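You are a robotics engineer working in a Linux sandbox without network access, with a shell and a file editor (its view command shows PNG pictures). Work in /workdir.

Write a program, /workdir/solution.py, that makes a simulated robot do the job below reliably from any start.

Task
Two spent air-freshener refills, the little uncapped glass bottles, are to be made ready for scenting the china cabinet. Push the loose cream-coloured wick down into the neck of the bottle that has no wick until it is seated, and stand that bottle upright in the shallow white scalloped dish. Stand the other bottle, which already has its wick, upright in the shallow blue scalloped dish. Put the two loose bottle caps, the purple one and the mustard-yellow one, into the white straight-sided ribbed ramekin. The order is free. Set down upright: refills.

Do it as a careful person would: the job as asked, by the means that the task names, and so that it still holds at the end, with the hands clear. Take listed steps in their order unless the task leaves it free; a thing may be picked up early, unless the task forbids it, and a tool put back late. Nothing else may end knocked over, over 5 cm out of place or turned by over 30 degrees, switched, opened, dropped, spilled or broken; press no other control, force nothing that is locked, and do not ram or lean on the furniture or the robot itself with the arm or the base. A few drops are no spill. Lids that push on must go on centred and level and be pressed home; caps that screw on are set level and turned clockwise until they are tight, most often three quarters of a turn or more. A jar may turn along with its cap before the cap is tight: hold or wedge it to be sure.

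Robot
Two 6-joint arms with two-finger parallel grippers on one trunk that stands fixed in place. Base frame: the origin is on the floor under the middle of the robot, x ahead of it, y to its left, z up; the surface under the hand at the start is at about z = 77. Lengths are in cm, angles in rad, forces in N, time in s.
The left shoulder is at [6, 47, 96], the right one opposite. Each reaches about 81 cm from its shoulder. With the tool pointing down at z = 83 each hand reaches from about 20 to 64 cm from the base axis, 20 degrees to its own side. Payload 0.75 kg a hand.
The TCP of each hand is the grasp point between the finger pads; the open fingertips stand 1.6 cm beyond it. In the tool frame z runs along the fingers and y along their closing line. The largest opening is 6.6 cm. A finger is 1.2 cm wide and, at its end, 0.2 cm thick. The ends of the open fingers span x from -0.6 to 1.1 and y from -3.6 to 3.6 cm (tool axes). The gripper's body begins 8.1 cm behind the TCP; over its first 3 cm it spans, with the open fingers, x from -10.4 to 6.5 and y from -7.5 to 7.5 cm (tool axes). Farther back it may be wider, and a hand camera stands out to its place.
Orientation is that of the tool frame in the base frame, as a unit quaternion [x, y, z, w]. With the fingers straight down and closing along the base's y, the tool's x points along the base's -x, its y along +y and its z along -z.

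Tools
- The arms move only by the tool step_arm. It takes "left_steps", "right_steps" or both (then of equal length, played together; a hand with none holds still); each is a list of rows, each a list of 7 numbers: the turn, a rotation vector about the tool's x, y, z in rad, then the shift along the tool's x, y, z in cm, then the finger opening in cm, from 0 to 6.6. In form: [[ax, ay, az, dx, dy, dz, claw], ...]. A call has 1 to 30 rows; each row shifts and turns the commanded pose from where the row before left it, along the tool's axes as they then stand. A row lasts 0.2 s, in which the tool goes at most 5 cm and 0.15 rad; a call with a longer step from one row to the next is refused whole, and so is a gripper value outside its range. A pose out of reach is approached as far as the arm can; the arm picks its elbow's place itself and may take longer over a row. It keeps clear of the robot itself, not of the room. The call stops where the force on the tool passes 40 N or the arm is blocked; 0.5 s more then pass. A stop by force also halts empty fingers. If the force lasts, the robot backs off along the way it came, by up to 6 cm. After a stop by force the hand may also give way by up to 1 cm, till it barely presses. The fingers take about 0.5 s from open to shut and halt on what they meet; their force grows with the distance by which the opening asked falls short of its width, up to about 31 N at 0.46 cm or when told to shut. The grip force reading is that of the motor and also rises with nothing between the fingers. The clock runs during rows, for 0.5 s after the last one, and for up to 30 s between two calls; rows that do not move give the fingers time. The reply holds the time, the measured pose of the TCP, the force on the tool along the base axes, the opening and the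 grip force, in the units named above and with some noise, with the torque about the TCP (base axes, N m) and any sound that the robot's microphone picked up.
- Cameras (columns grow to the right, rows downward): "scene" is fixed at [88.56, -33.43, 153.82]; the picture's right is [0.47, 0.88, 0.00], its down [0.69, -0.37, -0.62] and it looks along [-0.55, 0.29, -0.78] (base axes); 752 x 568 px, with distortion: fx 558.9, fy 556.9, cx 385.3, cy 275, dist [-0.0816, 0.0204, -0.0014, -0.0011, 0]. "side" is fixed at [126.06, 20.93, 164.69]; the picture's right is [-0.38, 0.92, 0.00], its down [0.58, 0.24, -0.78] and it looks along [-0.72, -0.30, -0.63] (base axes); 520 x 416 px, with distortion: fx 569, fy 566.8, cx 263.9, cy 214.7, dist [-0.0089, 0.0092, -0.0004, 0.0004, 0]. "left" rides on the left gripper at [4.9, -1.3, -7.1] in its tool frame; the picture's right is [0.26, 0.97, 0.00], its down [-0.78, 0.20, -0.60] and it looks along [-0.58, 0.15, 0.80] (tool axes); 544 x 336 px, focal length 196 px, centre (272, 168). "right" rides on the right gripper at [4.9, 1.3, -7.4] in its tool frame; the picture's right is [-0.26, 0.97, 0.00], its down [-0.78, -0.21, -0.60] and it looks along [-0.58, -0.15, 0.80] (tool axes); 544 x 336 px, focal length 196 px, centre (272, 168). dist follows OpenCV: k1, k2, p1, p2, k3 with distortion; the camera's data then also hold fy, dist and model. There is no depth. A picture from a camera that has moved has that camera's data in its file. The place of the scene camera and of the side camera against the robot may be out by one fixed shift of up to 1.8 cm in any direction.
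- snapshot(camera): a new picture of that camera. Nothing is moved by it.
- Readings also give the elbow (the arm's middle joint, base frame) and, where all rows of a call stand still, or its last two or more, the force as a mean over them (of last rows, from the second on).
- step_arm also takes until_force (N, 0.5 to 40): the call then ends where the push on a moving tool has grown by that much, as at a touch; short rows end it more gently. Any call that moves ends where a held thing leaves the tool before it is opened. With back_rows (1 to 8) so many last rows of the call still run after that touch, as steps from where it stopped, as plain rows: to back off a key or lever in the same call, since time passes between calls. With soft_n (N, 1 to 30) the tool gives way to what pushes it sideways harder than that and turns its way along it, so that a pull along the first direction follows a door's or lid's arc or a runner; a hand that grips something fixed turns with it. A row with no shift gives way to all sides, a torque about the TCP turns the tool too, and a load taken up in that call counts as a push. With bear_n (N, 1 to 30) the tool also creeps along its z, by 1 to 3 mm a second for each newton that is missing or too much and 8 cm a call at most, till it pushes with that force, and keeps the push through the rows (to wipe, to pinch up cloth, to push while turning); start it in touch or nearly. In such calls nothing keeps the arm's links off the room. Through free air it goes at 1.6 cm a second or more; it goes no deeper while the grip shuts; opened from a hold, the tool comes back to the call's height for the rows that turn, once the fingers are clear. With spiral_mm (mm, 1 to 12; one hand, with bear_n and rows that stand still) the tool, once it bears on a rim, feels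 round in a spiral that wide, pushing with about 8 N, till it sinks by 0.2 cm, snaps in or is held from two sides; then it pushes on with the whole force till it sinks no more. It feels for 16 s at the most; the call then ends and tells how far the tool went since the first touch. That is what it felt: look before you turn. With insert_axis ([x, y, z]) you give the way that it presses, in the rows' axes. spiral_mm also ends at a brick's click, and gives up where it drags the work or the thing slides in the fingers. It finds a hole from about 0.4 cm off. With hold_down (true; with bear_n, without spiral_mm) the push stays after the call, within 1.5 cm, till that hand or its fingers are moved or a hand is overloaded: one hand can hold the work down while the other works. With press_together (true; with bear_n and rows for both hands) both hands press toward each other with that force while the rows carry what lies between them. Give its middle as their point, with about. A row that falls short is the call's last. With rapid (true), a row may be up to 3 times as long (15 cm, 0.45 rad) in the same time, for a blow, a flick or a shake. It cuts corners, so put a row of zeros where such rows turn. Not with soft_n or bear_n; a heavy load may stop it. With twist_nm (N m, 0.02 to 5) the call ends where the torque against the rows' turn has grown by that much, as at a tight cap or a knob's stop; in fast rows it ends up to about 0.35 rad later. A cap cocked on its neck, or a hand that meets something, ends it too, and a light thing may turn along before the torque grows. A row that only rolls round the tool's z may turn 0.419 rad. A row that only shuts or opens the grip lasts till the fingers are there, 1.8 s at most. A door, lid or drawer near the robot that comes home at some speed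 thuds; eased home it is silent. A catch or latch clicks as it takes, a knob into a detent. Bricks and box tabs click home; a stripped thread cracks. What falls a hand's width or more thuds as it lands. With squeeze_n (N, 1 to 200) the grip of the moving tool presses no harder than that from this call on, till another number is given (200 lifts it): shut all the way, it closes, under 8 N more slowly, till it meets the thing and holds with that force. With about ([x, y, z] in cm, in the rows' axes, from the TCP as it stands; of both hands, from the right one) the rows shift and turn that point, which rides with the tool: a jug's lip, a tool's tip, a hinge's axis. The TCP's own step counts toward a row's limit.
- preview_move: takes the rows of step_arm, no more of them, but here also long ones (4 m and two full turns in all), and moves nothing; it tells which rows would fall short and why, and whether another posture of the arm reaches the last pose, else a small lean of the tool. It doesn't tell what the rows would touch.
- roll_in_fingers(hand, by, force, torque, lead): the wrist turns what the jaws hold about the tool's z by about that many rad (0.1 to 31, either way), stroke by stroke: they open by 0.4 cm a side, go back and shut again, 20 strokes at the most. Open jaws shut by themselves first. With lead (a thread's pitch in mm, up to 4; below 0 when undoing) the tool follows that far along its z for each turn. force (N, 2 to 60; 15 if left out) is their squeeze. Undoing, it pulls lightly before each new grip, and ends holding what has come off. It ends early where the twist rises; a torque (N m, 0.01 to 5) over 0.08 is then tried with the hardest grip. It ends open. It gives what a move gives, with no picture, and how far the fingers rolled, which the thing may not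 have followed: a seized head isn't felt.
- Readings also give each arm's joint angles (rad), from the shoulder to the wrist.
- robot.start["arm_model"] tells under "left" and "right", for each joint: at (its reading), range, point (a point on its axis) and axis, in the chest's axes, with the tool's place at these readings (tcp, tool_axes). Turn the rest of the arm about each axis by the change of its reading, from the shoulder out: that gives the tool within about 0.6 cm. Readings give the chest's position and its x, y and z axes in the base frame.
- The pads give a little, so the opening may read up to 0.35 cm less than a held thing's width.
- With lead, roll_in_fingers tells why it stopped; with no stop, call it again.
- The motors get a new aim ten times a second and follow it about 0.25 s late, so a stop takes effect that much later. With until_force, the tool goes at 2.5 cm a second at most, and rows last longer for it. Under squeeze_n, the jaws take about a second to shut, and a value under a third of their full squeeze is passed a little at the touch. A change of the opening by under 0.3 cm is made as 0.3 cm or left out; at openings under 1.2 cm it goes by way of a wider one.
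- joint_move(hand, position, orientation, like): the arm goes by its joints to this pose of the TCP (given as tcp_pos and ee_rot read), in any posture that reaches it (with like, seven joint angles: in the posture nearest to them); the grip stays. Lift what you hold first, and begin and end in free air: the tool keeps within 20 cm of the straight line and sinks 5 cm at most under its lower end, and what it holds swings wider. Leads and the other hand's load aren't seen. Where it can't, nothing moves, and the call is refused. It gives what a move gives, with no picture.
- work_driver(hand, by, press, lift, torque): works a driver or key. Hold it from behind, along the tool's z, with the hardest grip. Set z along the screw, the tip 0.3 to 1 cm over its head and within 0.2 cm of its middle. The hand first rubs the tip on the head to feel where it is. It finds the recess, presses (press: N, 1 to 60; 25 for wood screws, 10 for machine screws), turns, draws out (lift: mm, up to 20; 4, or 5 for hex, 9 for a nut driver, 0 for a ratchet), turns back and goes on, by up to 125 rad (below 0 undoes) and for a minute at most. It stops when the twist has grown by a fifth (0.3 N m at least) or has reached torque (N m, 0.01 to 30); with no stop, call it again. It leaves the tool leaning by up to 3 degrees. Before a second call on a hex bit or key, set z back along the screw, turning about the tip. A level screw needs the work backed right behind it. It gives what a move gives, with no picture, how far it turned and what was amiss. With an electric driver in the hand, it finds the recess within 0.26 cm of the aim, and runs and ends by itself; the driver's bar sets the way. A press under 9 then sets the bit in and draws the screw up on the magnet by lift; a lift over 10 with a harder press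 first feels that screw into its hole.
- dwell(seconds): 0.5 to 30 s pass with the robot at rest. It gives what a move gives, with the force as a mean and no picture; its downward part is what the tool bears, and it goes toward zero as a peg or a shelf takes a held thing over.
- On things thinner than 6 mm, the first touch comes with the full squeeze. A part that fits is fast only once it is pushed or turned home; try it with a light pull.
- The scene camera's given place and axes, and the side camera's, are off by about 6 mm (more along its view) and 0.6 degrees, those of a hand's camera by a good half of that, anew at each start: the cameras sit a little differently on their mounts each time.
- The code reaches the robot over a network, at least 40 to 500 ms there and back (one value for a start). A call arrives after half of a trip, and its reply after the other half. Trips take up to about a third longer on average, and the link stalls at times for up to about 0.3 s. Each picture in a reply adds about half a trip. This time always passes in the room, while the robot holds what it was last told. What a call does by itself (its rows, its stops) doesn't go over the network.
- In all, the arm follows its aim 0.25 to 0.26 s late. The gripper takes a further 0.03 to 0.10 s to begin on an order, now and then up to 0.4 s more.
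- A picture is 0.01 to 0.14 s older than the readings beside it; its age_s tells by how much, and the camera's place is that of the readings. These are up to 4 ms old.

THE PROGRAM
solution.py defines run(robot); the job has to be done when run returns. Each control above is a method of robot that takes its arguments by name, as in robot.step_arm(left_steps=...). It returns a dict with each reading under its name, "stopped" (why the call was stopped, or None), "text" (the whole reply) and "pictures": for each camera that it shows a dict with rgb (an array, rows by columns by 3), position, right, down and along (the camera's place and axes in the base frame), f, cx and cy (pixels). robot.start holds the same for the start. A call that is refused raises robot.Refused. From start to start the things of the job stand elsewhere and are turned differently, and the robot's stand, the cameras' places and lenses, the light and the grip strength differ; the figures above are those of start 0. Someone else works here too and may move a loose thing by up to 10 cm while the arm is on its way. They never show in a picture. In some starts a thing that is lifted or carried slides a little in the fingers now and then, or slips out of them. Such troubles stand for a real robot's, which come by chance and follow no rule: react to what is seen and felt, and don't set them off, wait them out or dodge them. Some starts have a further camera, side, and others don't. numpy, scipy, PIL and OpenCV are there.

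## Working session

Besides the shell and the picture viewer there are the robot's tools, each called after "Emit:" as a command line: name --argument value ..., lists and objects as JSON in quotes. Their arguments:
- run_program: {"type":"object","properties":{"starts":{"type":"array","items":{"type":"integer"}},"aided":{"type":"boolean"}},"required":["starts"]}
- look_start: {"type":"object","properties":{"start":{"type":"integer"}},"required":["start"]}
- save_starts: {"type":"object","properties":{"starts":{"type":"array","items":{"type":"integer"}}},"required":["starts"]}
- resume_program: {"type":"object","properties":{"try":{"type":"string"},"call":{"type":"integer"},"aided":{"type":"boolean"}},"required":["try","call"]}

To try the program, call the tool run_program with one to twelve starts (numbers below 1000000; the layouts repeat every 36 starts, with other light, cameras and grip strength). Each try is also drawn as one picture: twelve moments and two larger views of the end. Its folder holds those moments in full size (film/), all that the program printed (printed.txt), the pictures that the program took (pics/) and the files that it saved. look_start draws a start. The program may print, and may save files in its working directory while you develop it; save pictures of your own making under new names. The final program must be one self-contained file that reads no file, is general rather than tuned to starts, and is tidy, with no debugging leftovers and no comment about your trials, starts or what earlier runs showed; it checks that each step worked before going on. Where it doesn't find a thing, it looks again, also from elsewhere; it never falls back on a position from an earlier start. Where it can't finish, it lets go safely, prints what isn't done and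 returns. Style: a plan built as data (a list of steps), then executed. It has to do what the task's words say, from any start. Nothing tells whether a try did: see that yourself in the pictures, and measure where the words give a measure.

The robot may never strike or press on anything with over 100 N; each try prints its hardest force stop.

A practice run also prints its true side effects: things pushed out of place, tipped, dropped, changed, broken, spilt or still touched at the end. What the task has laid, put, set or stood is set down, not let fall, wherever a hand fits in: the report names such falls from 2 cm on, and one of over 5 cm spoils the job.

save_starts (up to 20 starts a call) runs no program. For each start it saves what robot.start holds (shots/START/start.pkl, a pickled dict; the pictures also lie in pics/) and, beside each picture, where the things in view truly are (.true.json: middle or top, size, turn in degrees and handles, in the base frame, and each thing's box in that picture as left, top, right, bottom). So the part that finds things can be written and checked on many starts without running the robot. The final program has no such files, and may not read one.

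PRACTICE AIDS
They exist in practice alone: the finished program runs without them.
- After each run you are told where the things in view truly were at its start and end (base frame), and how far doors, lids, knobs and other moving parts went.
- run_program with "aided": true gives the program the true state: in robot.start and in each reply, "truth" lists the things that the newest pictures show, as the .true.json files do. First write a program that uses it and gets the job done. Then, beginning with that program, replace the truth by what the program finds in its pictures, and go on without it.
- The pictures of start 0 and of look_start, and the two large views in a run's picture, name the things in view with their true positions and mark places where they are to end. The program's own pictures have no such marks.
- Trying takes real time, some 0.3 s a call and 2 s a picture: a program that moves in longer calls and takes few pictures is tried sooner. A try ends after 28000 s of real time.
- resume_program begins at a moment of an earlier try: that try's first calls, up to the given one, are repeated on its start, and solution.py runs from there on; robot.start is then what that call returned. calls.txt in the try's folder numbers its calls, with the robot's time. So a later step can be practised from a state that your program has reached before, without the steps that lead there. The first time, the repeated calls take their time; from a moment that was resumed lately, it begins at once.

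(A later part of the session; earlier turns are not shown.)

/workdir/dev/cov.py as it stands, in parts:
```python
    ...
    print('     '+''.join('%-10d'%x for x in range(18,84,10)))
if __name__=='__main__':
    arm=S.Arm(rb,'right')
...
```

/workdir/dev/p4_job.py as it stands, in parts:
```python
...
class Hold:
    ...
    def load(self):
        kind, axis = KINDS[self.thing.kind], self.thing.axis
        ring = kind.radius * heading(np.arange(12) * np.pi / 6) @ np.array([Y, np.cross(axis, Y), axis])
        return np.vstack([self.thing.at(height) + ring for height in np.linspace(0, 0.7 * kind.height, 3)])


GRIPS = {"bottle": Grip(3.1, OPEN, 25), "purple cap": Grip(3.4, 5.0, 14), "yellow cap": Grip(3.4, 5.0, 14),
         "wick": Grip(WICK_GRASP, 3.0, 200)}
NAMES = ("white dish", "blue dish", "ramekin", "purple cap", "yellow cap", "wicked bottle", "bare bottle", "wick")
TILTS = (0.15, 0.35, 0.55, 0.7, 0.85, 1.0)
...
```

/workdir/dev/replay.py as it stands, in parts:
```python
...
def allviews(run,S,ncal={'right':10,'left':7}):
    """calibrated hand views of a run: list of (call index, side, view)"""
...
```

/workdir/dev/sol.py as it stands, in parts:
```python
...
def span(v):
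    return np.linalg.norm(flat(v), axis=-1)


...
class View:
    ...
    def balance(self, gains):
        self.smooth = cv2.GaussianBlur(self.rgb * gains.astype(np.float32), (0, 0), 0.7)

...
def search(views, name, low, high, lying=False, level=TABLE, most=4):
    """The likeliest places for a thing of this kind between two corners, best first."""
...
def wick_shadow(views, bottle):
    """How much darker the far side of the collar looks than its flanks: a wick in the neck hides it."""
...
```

Emit:
run_program --starts '[2,5,9,14,20,33]' --aided true

```text
start 2: the program ran to its end; ended at 161 s after 117 calls; force stops 0; side effects: none; picture: runs/010_start2/film.png
truly, at the start (base frame, cm): vanilla refill bottle middle [42.0, -37.8, 80.0], turned 91.0 degrees; white scent dish middle [56.9, -11.4, 78.0], turned -92.0 degrees; lavender refill bottle middle [46.0, -14.0, 80.0], turned 180.0 degrees; blue scent dish middle [37.5, 0.2, 78.0], turned -173.0 degrees; lavender refill cap middle [46.5, -8.3, 79.0], turned 48.0 degrees; ramekin middle [57.1, 8.2, 79.3], turned 83.0 degrees; vanilla refill cap middle [66.8, -24.7, 79.0], turned -156.0 degrees; vanilla wick middle [39.0, -20.0, 77.3], turned 180.0 degrees; lavender wick middle [46.0, -14.0, 81.5], turned 180.0 degrees; warmer switch middle [56.5, -58.1, 79.3], turned to -12.0 degrees (shut -12.0, open 12.0); candle warmer middle [63.2, -58.0, 78.7], turned 180.0 degrees
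truly, at the end (base frame, cm): vanilla refill bottle middle [42.0, -37.8, 80.0], turned 91.0 degrees; white scent dish middle [56.9, -11.4, 78.0], turned -92.0 degrees; lavender refill bottle middle [46.0, -14.0, 80.0], turned 180.0 degrees; blue scent dish middle [37.5, 0.2, 78.0], turned -173.0 degrees; lavender refill cap middle [46.5, -8.3, 79.0], turned 48.0 degrees; ramekin middle [57.1, 8.2, 79.3], turned 83.0 degrees; vanilla refill cap middle [66.8, -24.7, 79.0], turned -156.0 degrees; serving spoon middle [56.0, 37.0, 78.1], turned -92.0 degrees; yellow polishing cloth middle [73.9, 37.0, 77.3], its own corners [[83.9, 49.1, 77.4], [62.7, 47.3, 77.4], [64.6, 26.0, 77.3], [85.6, 27.8, 77.4]], 100% lying open; polishing sponge middle [68.5, 10.0, 78.6]; warmer switch middle [56.5, -58.1, 79.3], turned to -12.0 degrees (shut -12.0, open 12.0); vanilla wick middle [39.0, -20.0, 77.3], turned 180.0 degrees; lavender wick middle [46.0, -14.0, 81.5], turned 180.0 degrees; candle warmer middle [63.2, -58.0, 78.7], turned 180.0 degrees
truly, parts that move: warmer switch turns from -12 (shut) to 12 (open) degrees: -12 at the start, -12 to -12 on the way, -12 at the end

start 5: the program ran to its end; ended at 178 s after 117 calls; force stops 0; side effects: none; picture: runs/010_start5/film.png
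truly, at the start (base frame, cm): vanilla refill bottle middle [31.6, -38.6, 80.0], turned 120.0 degrees; white scent dish middle [63.5, -18.0, 78.0], turned 29.0 degrees; lavender refill bottle middle [41.0, -14.0, 80.0], turned 180.0 degrees; blue scent dish middle [29.6, 12.4, 78.0], turned -118.0 degrees; lavender refill cap middle [22.8, -18.1, 79.0], turned 52.0 degrees; ramekin middle [40.6, -1.4, 79.3], turned -10.0 degrees; vanilla refill cap middle [49.3, -31.7, 79.0], turned 112.0 degrees; serving spoon middle [51.0, 37.0, 78.1], turned -92.0 degrees; warmer switch middle [51.5, -58.1, 79.3], turned to -12.0 degrees (shut -12.0, open 12.0); vanilla wick middle [34.0, -20.0, 77.3], turned 180.0 degrees; lavender wick middle [41.0, -14.0, 81.5], turned 180.0 degrees; yellow polishing cloth middle [68.9, 37.0, 77.3], its own corners [[78.9, 49.1, 77.4], [57.7, 47.3, 77.4], [59.6, 26.0, 77.3], [80.6, 27.8, 77.4]], 100% lying open; white linen napkin middle [63.8, 69.9, 77.1], its own corners [[81.7, 86.9, 77.3], [49.1, 87.3, 77.1], [47.3, 54.7, 77.1], [80.0, 54.3, 77.1]], 100% lying open; candle warmer middle [58.2, -58.0, 78.7], turned 180.0 degrees
truly, at the end (base frame, cm): vanilla refill bottle middle [31.6, -38.6, 80.0], turned 120.0 degrees; white scent dish middle [63.5, -18.0, 78.0], turned 29.0 degrees; lavender refill bottle middle [41.0, -14.0, 80.0], turned 180.0 degrees; blue scent dish middle [29.6, 12.4, 78.0], turned -118.0 degrees; lavender refill cap middle [22.8, -18.1, 79.0], turned 52.0 degrees; ramekin middle [40.6, -1.4, 79.3], turned -10.0 degrees; vanilla refill cap middle [49.3, -31.7, 79.0], turned 112.0 degrees; serving spoon middle [51.0, 37.0, 78.1], turned -92.0 degrees; yellow polishing cloth middle [68.9, 37.0, 77.3],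 its own corners [[78.9, 49.1, 77.4], [57.7, 47.3, 77.4], [59.6, 26.0, 77.3], [80.6, 27.8, 77.4]], 100% lying open; polishing sponge middle [63.5, 10.0, 78.6]; warmer switch middle [51.5, -58.1, 79.3], turned to -12.0 degrees (shut -12.0, open 12.0); vanilla wick middle [34.0, -20.0, 77.3], turned 180.0 degrees; candle warmer middle [58.2, -58.0, 78.7], turned 180.0 degrees; lavender wick middle [41.0, -14.0, 81.5], turned 180.0 degrees; polish lid middle [65.0, -4.0, 80.3], turned -90.0 degrees
truly, parts that move: warmer switch turns from -12 (shut) to 12 (open) degrees: -12 at the start, -12 to -12 on the way, -12 at the end; lamp button slides from 0 (shut) to 4 (open) mm: -0 at the start, -0 to -0 on the way, -0 at the end

start 9: the program ran to its end; ended at 161 s after 117 calls; force stops 0; side effects: none; picture: runs/010_start9/film.png
truly, at the start (base frame, cm): vanilla refill bottle middle [46.4, -29.3, 80.0], turned 156.0 degrees; white scent dish middle [71.2, -18.7, 78.0], turned -18.0 degrees; lavender refill bottle middle [46.0, -14.0, 80.0], turned -180.0 degrees; blue scent dish middle [41.2, 11.9, 78.0], turned -144.0 degrees; lavender refill cap middle [30.8, -5.6, 79.0], turned 152.0 degrees; ramekin middle [58.0, 0.5, 79.3], turned -174.0 degrees; vanilla refill cap middle [59.9, -37.8, 79.0], turned 172.0 degrees; lavender wick middle [46.0, -14.0, 81.5], turned -180.0 degrees; vanilla wick middle [39.0, -20.0, 77.3], turned -180.0 degrees; warmer switch middle [56.5, -58.1, 79.3], turned to -12.0 degrees (shut -12.0, open 12.0); polishing sponge middle [68.5, 10.0, 78.6]; serving spoon middle [56.0, 37.0, 78.1], turned -92.0 degrees; candle warmer middle [63.2, -58.0, 78.7], turned 180.0 degrees; polish lid middle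 [70.0, -4.0, 80.3], turned -90.0 degrees; silver polish tub middle [70.0, -4.0, 78.8], turned -90.0 degrees
truly, at the end (base frame, cm): vanilla refill bottle middle [46.4, -29.3, 80.0], turned 156.0 degrees; white scent dish middle [71.2, -18.7, 78.0], turned -18.0 degrees; lavender refill bottle middle [46.0, -14.0, 80.0], turned -180.0 degrees; blue scent dish middle [41.2, 11.9, 78.0], turned -144.0 degrees; lavender refill cap middle [30.8, -5.6, 79.0], turned 152.0 degrees; ramekin middle [58.0, 0.5, 79.3], turned -174.0 degrees; vanilla refill cap middle [59.9, -37.8, 79.0], turned 172.0 degrees; serving spoon middle [56.0, 37.0, 78.1], turned -92.0 degrees; yellow polishing cloth middle [73.9, 37.0, 77.3], its own corners [[83.9, 49.2, 77.4], [62.7, 47.3, 77.4], [64.5, 26.0, 77.3], [85.6, 27.8, 77.4]], 100% lying open; polishing sponge middle [68.5, 10.0, 78.6]; warmer switch middle [56.5, -58.1, 79.3], turned to -12.0 degrees (shut -12.0, open 12.0); vanilla wick middle [39.0, -20.0, 77.3], turned -180.0 degrees; lavender wick middle [46.0, -14.0, 81.5], turned -180.0 degrees
truly, parts that move: warmer switch turns from -12 (shut) to 12 (open) degrees: -12 at the start, -12 to -12 on the way, -12 at the end

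start 14: the program ran to its end; ended at 184 s after 117 calls; force stops 0; side effects: none; picture: runs/010_start14/film.png
truly, at the start (base frame, cm): vanilla refill bottle middle [49.4, -25.4, 80.0], turned 131.0 degrees; white scent dish middle [62.5, -17.8, 78.0], turned -178.0 degrees; lavender refill bottle middle [46.0, -14.0, 80.0], turned 180.0 degrees; blue scent dish middle [31.0, 0.6, 78.0], turned -35.0 degrees; lavender refill cap middle [32.5, -22.1, 79.0], turned 33.0 degrees; ramekin middle [57.4, 3.5, 79.3], turned 173.0 degrees; vanilla refill cap middle [65.8, -28.2, 79.0], turned -122.0 degrees; lavender wick middle [46.0, -14.0, 81.5], turned 180.0 degrees; vanilla wick middle [39.0, -20.0, 77.3], turned 180.0 degrees
truly, at the end (base frame, cm): vanilla refill bottle middle [49.4, -25.4, 80.0], turned 131.0 degrees; white scent dish middle [62.5, -17.8, 78.0], turned -178.0 degrees; lavender refill bottle middle [46.0, -14.0, 80.0], turned 180.0 degrees; blue scent dish middle [31.0, 0.6, 78.0], turned -35.0 degrees; lavender refill cap middle [32.5, -22.1, 79.0], turned 33.0 degrees; ramekin middle [57.4, 3.5, 79.3], turned 173.0 degrees; vanilla refill cap middle [65.8, -28.2, 79.0], turned -122.0 degrees; serving spoon middle [56.0, 37.0, 78.1], turned -92.0 degrees; yellow polishing cloth middle [73.9, 37.0, 77.3], its own corners [[83.9, 49.1, 77.4], [62.7, 47.3, 77.4], [64.6, 26.0, 77.3], [85.6, 27.8, 77.4]], 100% lying open; polishing sponge middle [68.5, 10.0, 78.6]; warmer switch middle [56.5, -58.1, 79.3], turned to -12.0 degrees (shut -12.0, open 12.0); vanilla wick middle [39.0, -20.0, 77.3], turned 180.0 degrees; lavender wick middle [46.0, -14.0, 81.5], turned 180.0 degrees; candle warmer middle [63.2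, -58.0, 78.7], turned 180.0 degrees
truly, parts that move: warmer switch turns from -12 (shut) to 12 (open) degrees: -12 at the start, -12 to -12 on the way, -12 at the end

start 20: the program ran to its end; ended at 152 s after 117 calls; force stops 0; side effects: none; picture: runs/010_start20/film.png
truly, at the start (base frame, cm): vanilla refill bottle middle [53.6, -31.8, 80.0], turned -171.0 degrees; white scent dish middle [58.3, -16.6, 78.0], turned 176.0 degrees; lavender refill bottle middle [41.0, -14.0, 80.0], turned -180.0 degrees; blue scent dish middle [32.7, 11.3, 78.0], turned 137.0 degrees; lavender refill cap middle [27.7, -20.7, 79.0], turned -146.0 degrees; ramekin middle [51.6, 5.0, 79.3], turned 149.0 degrees; vanilla refill cap middle [44.2, -32.6, 79.0], turned -2.0 degrees; lavender wick middle [41.0, -14.0, 81.5], turned -180.0 degrees; vanilla wick middle [34.0, -20.0, 77.3], turned -180.0 degrees; polish lid middle [65.0, -4.0, 80.3], turned -90.0 degrees; polishing sponge middle [63.5, 10.0, 78.6]; silver polish tub middle [65.0, -4.0, 78.8], turned -90.0 degrees; warmer switch middle [51.5, -58.1, 79.3], turned to -12.0 degrees (shut -12.0, open 12.0); serving spoon middle [51.0, 37.0, 78.1], turned -92.0 degrees; candle warmer middle [58.2, -58.0, 78.7], turned 180.0 degrees
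truly, at the end (base frame, cm): vanilla refill bottle middle [53.6, -31.8, 80.0], turned -171.0 degrees; white scent dish middle [58.3, -16.6, 78.0], turned 176.0 degrees; lavender refill bottle middle [41.0, -14.0, 80.0], turned -180.0 degrees; blue scent dish middle [32.7, 11.3, 78.0], turned 137.0 degrees; lavender refill cap middle [27.7, -20.7, 79.0], turned -146.0 degrees; ramekin middle [51.6, 5.0, 79.3], turned 149.0 degrees; vanilla refill cap middle [44.2, -32.6, 79.0], turned -2.0 degrees; serving spoon middle [51.0, 37.0, 78.1], turned -92.0 degrees; yellow polishing cloth middle [68.9, 37.0, 77.3], its own corners [[78.9, 49.2, 77.4], [57.7, 47.3, 77.4], [59.5, 26.0, 77.3], [80.6, 27.8, 77.4]], 100% lying open; polishing sponge middle [63.5, 10.0, 78.6]; warmer switch middle [51.5, -58.1, 79.3], turned to -12.0 degrees (shut -12.0, open 12.0); vanilla wick middle [34.0, -20.0, 77.3], turned -180.0 degrees; candle warmer middle [58.2, -58.0, 78.7], turned 180.0 degrees; lavender wick middle [41.0, -14.0, 81.5], turned -180.0 degrees; polish lid middle [65.0, -4.0, 80.3], turned -90.0 degrees; silver polish tub middle [65.0, -4.0, 78.8], turned -90.0 degrees
truly, parts that move: warmer switch turns from -12 (shut) to 12 (open) degrees: -12 at the start, -12 to -12 on the way, -12 at the end; lamp button slides from 0 (shut) to 4 (open) mm: -0 at the start, -0 to -0 on the way, -0 at the end

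start 33: the program ran to its end; ended at 179 s after 117 calls; force stops 0; side effects: none; picture: runs/010_start33/film.png
truly, at the start (base frame, cm): vanilla refill bottle middle [60.4, -37.6, 80.0], turned 139.0 degrees; white scent dish middle [60.5, -18.8, 78.0], turned -153.0 degrees; lavender refill bottle middle [46.0, -14.0, 80.0], turned 180.0 degrees; blue scent dish middle [38.0, 3.0, 78.0], turned 161.0 degrees; lavender refill cap middle [31.4, -8.1, 79.0], turned 74.0 degrees; ramekin middle [53.2, 12.1, 79.3], turned 88.0 degrees; vanilla refill cap middle [67.2, -33.0, 79.0], turned -84.0 degrees; lavender wick middle [46.0, -14.0, 81.5], turned 180.0 degrees; vanilla wick middle [39.0, -20.0, 77.3], turned 180.0 degrees; warmer switch middle [56.5, -58.1, 79.3], turned to -12.0 degrees (shut -12.0, open 12.0); polish lid middle [70.0, -4.0, 80.3], turned -90.0 degrees; polishing sponge middle [68.5, 10.0, 78.6]; candle warmer middle [63.2, -58.0, 78.7], turned 180.0 degrees; silver polish tub middle [70.0, -4.0, 78.8], turned -90.0 degrees; serving spoon middle [56.0, 37.0, 78.1], turned -92.0 degrees
truly, at the end (base frame, cm): vanilla refill bottle middle [60.4, -37.6, 80.0], turned 139.0 degrees; white scent dish middle [60.5, -18.8, 78.0], turned -153.0 degrees; lavender refill bottle middle [46.0, -14.0, 80.0], turned 180.0 degrees; blue scent dish middle [38.0, 3.0, 78.0], turned 161.0 degrees; lavender refill cap middle [31.4, -8.1, 79.0], turned 74.0 degrees; ramekin middle [53.2, 12.1, 79.3], turned 88.0 degrees; vanilla refill cap middle [67.2, -33.0, 79.0], turned -84.0 degrees; serving spoon middle [56.0, 37.0, 78.1], turned -92.0 degrees; yellow polishing cloth middle [73.9, 37.0, 77.3], its own corners [[83.9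, 49.1, 77.4], [62.7, 47.3, 77.4], [64.6, 26.0, 77.3], [85.6, 27.8, 77.4]], 100% lying open; polishing sponge middle [68.5, 10.0, 78.6]; warmer switch middle [56.5, -58.1, 79.3], turned to -12.0 degrees (shut -12.0, open 12.0); vanilla wick middle [39.0, -20.0, 77.3], turned 180.0 degrees; lavender wick middle [46.0, -14.0, 81.5], turned 180.0 degrees; candle warmer middle [63.2, -58.0, 78.7], turned 180.0 degrees
truly, parts that move: warmer switch turns from -12 (shut) to 12 (open) degrees: -12 at the start, -12 to -12 on the way, -12 at the end
```

```bash
cd /workdir/runs; for d in 010_*; do echo $d; grep -E "calibrate|wall" $d/notes.txt; done; cut -c1-330 010_start2/probe.txt; ls /workdir/runs/010_start2/pics | head -20 | tr '\n' ' '
```

```text
010_start14
68 calibrate  -> None [-0.   -0.54  0.02  0.88  2.54  0.8 ] [-0.    0.06 -0.14]
117 calibrate  -> None [-0.   -0.27  0.02  3.27  0.53  1.87] [-0.1   0.02 -0.05]
117 wall 215 from 3132
010_start2
68 calibrate  -> None [-0.   -0.34  0.08 -3.33 -0.69 -5.05] [ 0.27 -0.39 -0.63]
117 calibrate  -> None [-0.    0.08  0.2   3.5   1.55 -0.9 ] [ 0.22 -0.16 -0.09]
117 wall 196 from 3132
010_start20
68 calibrate  -> None [-0.    0.02  0.24  2.73 -1.51  4.81] [-0.26 -0.09  0.27]
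117 calibrate  -> None [ 0.   -0.26 -0.21  1.11 -1.64  2.38] [ 0.28 -0.08 -0.18]
117 wall 191 from 3156
010_start33
68 calibrate  -> None [-0.   -0.13 -0.42 -0.53 -0.13 -1.59] [-0.05  0.24 -0.21]
117 calibrate  -> None [ 0.   -0.37  0.03 -1.33  0.02 -1.26] [ 0.23  0.43 -0.34]
117 wall 211 from 3131
010_start5
68 calibrate  -> None [-0.   -0.23 -0.14  3.39 -1.71  2.19] [ 0.24  0.41 -0.36]
117 calibrate  -> None [ 0.   -0.21  0.13  0.31  1.43 -1.41] [-0.32  0.15  0.3 ]
117 wall 211 from 3131
010_start9
68 calibrate  -> None [ 0.   -0.06  0.14 -4.56 -1.5  -2.72] [ 0.15  0.14 -0.45]
117 calibrate  -> None [ 0.   -0.36  0.22 -1.7   1.23  0.39] [ 0.08 -0.08 -0.33]
117 wall 193 from 3159
-15 80 0 0 x0=36: right hand would fall short: row 19, 20, 21, 22, 23, 24, 25, 26, 27 (row 19: the arm would meet the robot's body; short by 1.3 cm and 0.0 rad; no clear posture reaches the last pose from here)
-15 83 0 0 x0=36: right hand would fall short: row 19, 20, 21, 22, 23, 24, 25, 26, 27 (row 19: the arm would meet the robot's body; short by 0.6 cm and 0.0 rad; no clear posture reaches the last pose from here)
-15 86 0 0 x0=36: every row is in reach
-15 89 0 0 x0=36: every row is in reach
-15 92 0 0 x0=36: every row is in reach
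-15 96 0 0 x0=36: every row is in reach
0 81 0 0 x0=36: right hand would fall short: row 19, 20, 21, 22, 23, 24, 25, 26, 27 (row 19: the arm would meet the robot's body; short by 1.0 cm and 0.0 rad; no clear posture reaches the last pose from here)
-30 81 0 0 x0=36: right hand would fall short: row 19, 20, 21, 22, 23, 24, 25, 26, 27 (row 19: the arm would meet the robot's body; short by 1.1 cm and 0.0 rad; no clear posture reaches the last pose from here)
-47 81 0 0 x0=36: right hand would fall short: row 16, 17, 18, 19, 20, 21, 22, 23, 24, 25, 26, 27 (row 16: the arm would meet the robot's body; short by 1.0 cm and 0.0 rad; no clear posture reaches the last pose from here)
-15 81 1.57 0 x0=36: right hand would fall short: row 15, 16, 17, 18, 19, 20, 21, 22, 23, 24, 25, 26, 27 (row 15: the arm would meet the robot's body; short by 0.5 cm and 0.0 rad; no clear posture reaches the last pose from here)
-15 86 1.57 0 x0=36: every row is in reach
-15 81 0 0.35 x0=36: right hand would fall short: row 18, 19, 20, 21, 22, 23, 24, 25, 26, 27 (row 18: the arm would meet the robot's body; short by 1.1 cm and 0.0 rad; no clear posture reaches the last pose from here)
-15 81 0 -0.3 x0=36: right hand would fall short: row 19, 20, 21, 22, 23, 24, 25, 26, 27 (row 19: the arm would meet the robot's body; short by 0.9 cm and 0.0 rad; no clear posture reaches the last pose from here)
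-15 81 0.8 0.15 x0=36: right hand would fall short: row 15, 16, 17, 18, 19, 20, 21, 22, 23, 24, 25, 26, 27 (row 15: the arm would meet the robot's body; short by 0.6 cm and 0.0 rad; no clear posture reaches the last pose from here)
-15 85 0 1.05 x0=44: right hand would fall short: row 26, 27 (row 26: the arm would meet the robot's body; short by 0.6 cm and 0.0 rad; no clear posture reaches the last pose from here; it does with the tool turned by [-0.087, 0.192, -0.157] rad about the base axes)
-15 90 0 1.05 x0=44: every row is in reach
-30 85 0 1.05 x0=44: right hand would fall short: row 21, 22, 23, 24, 25, 26, 27 (row 21: the arm would meet the robot's body; short by 0.4 cm and 0.0 rad; no clear posture reaches the last pose from here; it does with the tool turned by [-0.087, 0.192, -0.157] rad about the base axes)
-15 81 -0.5 0.15 x0=36: right hand would fall short: row 16, 17, 18, 19, 20, 21, 22, 23, 24, 25, 26, 27 (row 16: the arm would meet the robot's body; short by 0.8 cm and 0.0 rad; no clear posture reaches the last pose from here)
000_left.json 000_left.png 000_right.json 000_right.png 000_scene.json 000_scene.png 000_side.json 000_side.png 027_right.json 027_right.png 030_right.json 030_right.png 034_right.json 034_right.png 038_right.json 038_right.png 041_right.json 041_right.png 045_right.json 045_right.png 
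```

```bash
cd /workdir/dev; cat p1_vision.py p2_arm.py p3_plan.py p4_job.py > sol.py; cat > mk010.py <<'E'
from replay import *
import sol as S, pickle
for run in sys.argv[1:]:
    A,V,R=allviews(run,S,{'right':14,'left':14})
    for side in ('right','left'):
        vs=[v for _,h,v in V if h==side][:14]
        if len(vs)<14: continue
        for v in vs: v.rgb=v.rgb.astype(np.uint8); v.smooth=None; v.reading=None
        pickle.dump((vs,A[side].gains,R.truth),open(f'/tmp/w/t_{run}_{side[0]}.pkl','wb'))
E
python mk010.py 010_start2 010_start5 010_start9 & python mk010.py 010_start14 010_start20 010_start33; wait; ls /tmp/w/t_*
cat > t6.py <<'E'
from lv import *
import sol as S, glob, time
TN={'white dish':['white scent dish'],'blue dish':['blue scent dish'],'ramekin':['ramekin'],'purple cap':['lavender refill cap'],'yellow cap':['vanilla refill cap'],'bottle':['vanilla refill bottle','lavender refill bottle'],'wick':['vanilla wick']}
def loadtour(p):
    vs,g,T=pickle.load(open(p,'rb'))
    for v in vs: v.balance(g)
    return vs,T
if __name__=='__main__':
  for p in sys.argv[1:]:
    vs,T=loadtour(p); t0=time.time(); out=[]
    for kind,names in TN.items():
        f=S.search(vs,kind,S.WORK_LOW,S.WORK_HIGH,lying=kind=='wick')
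        s=''
        for n in names:
            c=np.array(T[n]['centre']); m=[t for t in f if S.span(t.middle-c)<3.5]
            f=[t for t in f if S.span(t.middle-c)>=3.5]
            s+=' | %.2f d%s'%(m[0].score,m[0].middle-c)+(' sh%.2f'%S.wick_shadow(vs,m[0]) if kind=='bottle' else '') if m else ' | MISSED'
        out.append('  %-10s%s   false: %s'%(kind,s,'; '.join('%.2f@%s'%(t.score,t.foot.round(1)) for t in f[:2] if t.score>0.3)))
    print(p[7:],'%.0fs'%(time.time()-t0)); print('\n'.join(out))
E
python t6.py /tmp/w/t_010*_r.pkl > /tmp/w/a.txt & python t6.py /tmp/w/t_010*_l.pkl > /tmp/w/b.txt; wait; cat /tmp/w/a.txt /tmp/w/b.txt
```

```text
Traceback (most recent call last):
  File "/workdir/dev/mk010.py", line 4, in <module>
    A,V,R=allviews(run,S,{'right':14,'left':14})
          ~~~~~~~~^^^^^^^^^^^^^^^^^^^^^^^^^^^^^^
  File "/workdir/dev/replay.py", line 27, in allviews
    R.i=i;a=A[kw['camera']];V.append((i,kw['camera'],a.snap()));V[-1][2].reading=a.reading
                                                     ~~~~~~^^
  File "/workdir/dev/sol.py", line 605, in snap
    self.rest()
    ~~~~~~~~~^^
  File "/workdir/dev/sol.py", line 597, in rest
    self.reading = self.robot.dwell(seconds=seconds)
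                   ~~~~~~~~~~~~~~~~^^^^^^^^^^^^^^^^^
  File "/workdir/dev/replay.py", line 14, in f
    if s.i>=len(s.log) or s.log[s.i][0]!=n: raise End(f'call {s.i}: {n}')
                                            ^^^^^^^^^^^^^^^^^^^^^^^^^^^^^
replay.End: call 23: dwell
Traceback (most recent call last):
  File "/workdir/dev/mk010.py", line 4, in <module>
    A,V,R=allviews(run,S,{'right':14,'left':14})
          ~~~~~~~~^^^^^^^^^^^^^^^^^^^^^^^^^^^^^^
  File "/workdir/dev/replay.py", line 27, in allviews
    R.i=i;a=A[kw['camera']];V.append((i,kw['camera'],a.snap()));V[-1][2].reading=a.reading
                                                     ~~~~~~^^
  File "/workdir/dev/sol.py", line 605, in snap
    self.rest()
    ~~~~~~~~~^^
  File "/workdir/dev/sol.py", line 597, in rest
    self.reading = self.robot.dwell(seconds=seconds)
                   ~~~~~~~~~~~~~~~~^^^^^^^^^^^^^^^^^
  File "/workdir/dev/replay.py", line 14, in f
    if s.i>=len(s.log) or s.log[s.i][0]!=n: raise End(f'call {s.i}: {n}')
                                            ^^^^^^^^^^^^^^^^^^^^^^^^^^^^^
replay.End: call 23: dwell
ls: cannot access '/tmp/w/t_*': No such file or directory
Traceback (most recent call last):
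  File "/workdir/dev/t6.py", line 10, in <module>
    vs,T=loadtour(p); t0=time.time(); out=[]
         ~~~~~~~~^^^
  File "/workdir/dev/t6.py", line 5, in loadtour
    vs,g,T=pickle.load(open(p,'rb'))
                       ~~~~^^^^^^^^
FileNotFoundError: [Errno 2] No such file or directory: '/tmp/w/t_010*_r.pkl'
Traceback (most recent call last):
  File "/workdir/dev/t6.py", line 10, in <module>
    vs,T=loadtour(p); t0=time.time(); out=[]
         ~~~~~~~~^^^
  File "/workdir/dev/t6.py", line 5, in loadtour
    vs,g,T=pickle.load(open(p,'rb'))
                       ~~~~^^^^^^^^
FileNotFoundError: [Errno 2] No such file or directory: '/tmp/w/t_010*_l.pkl'
```

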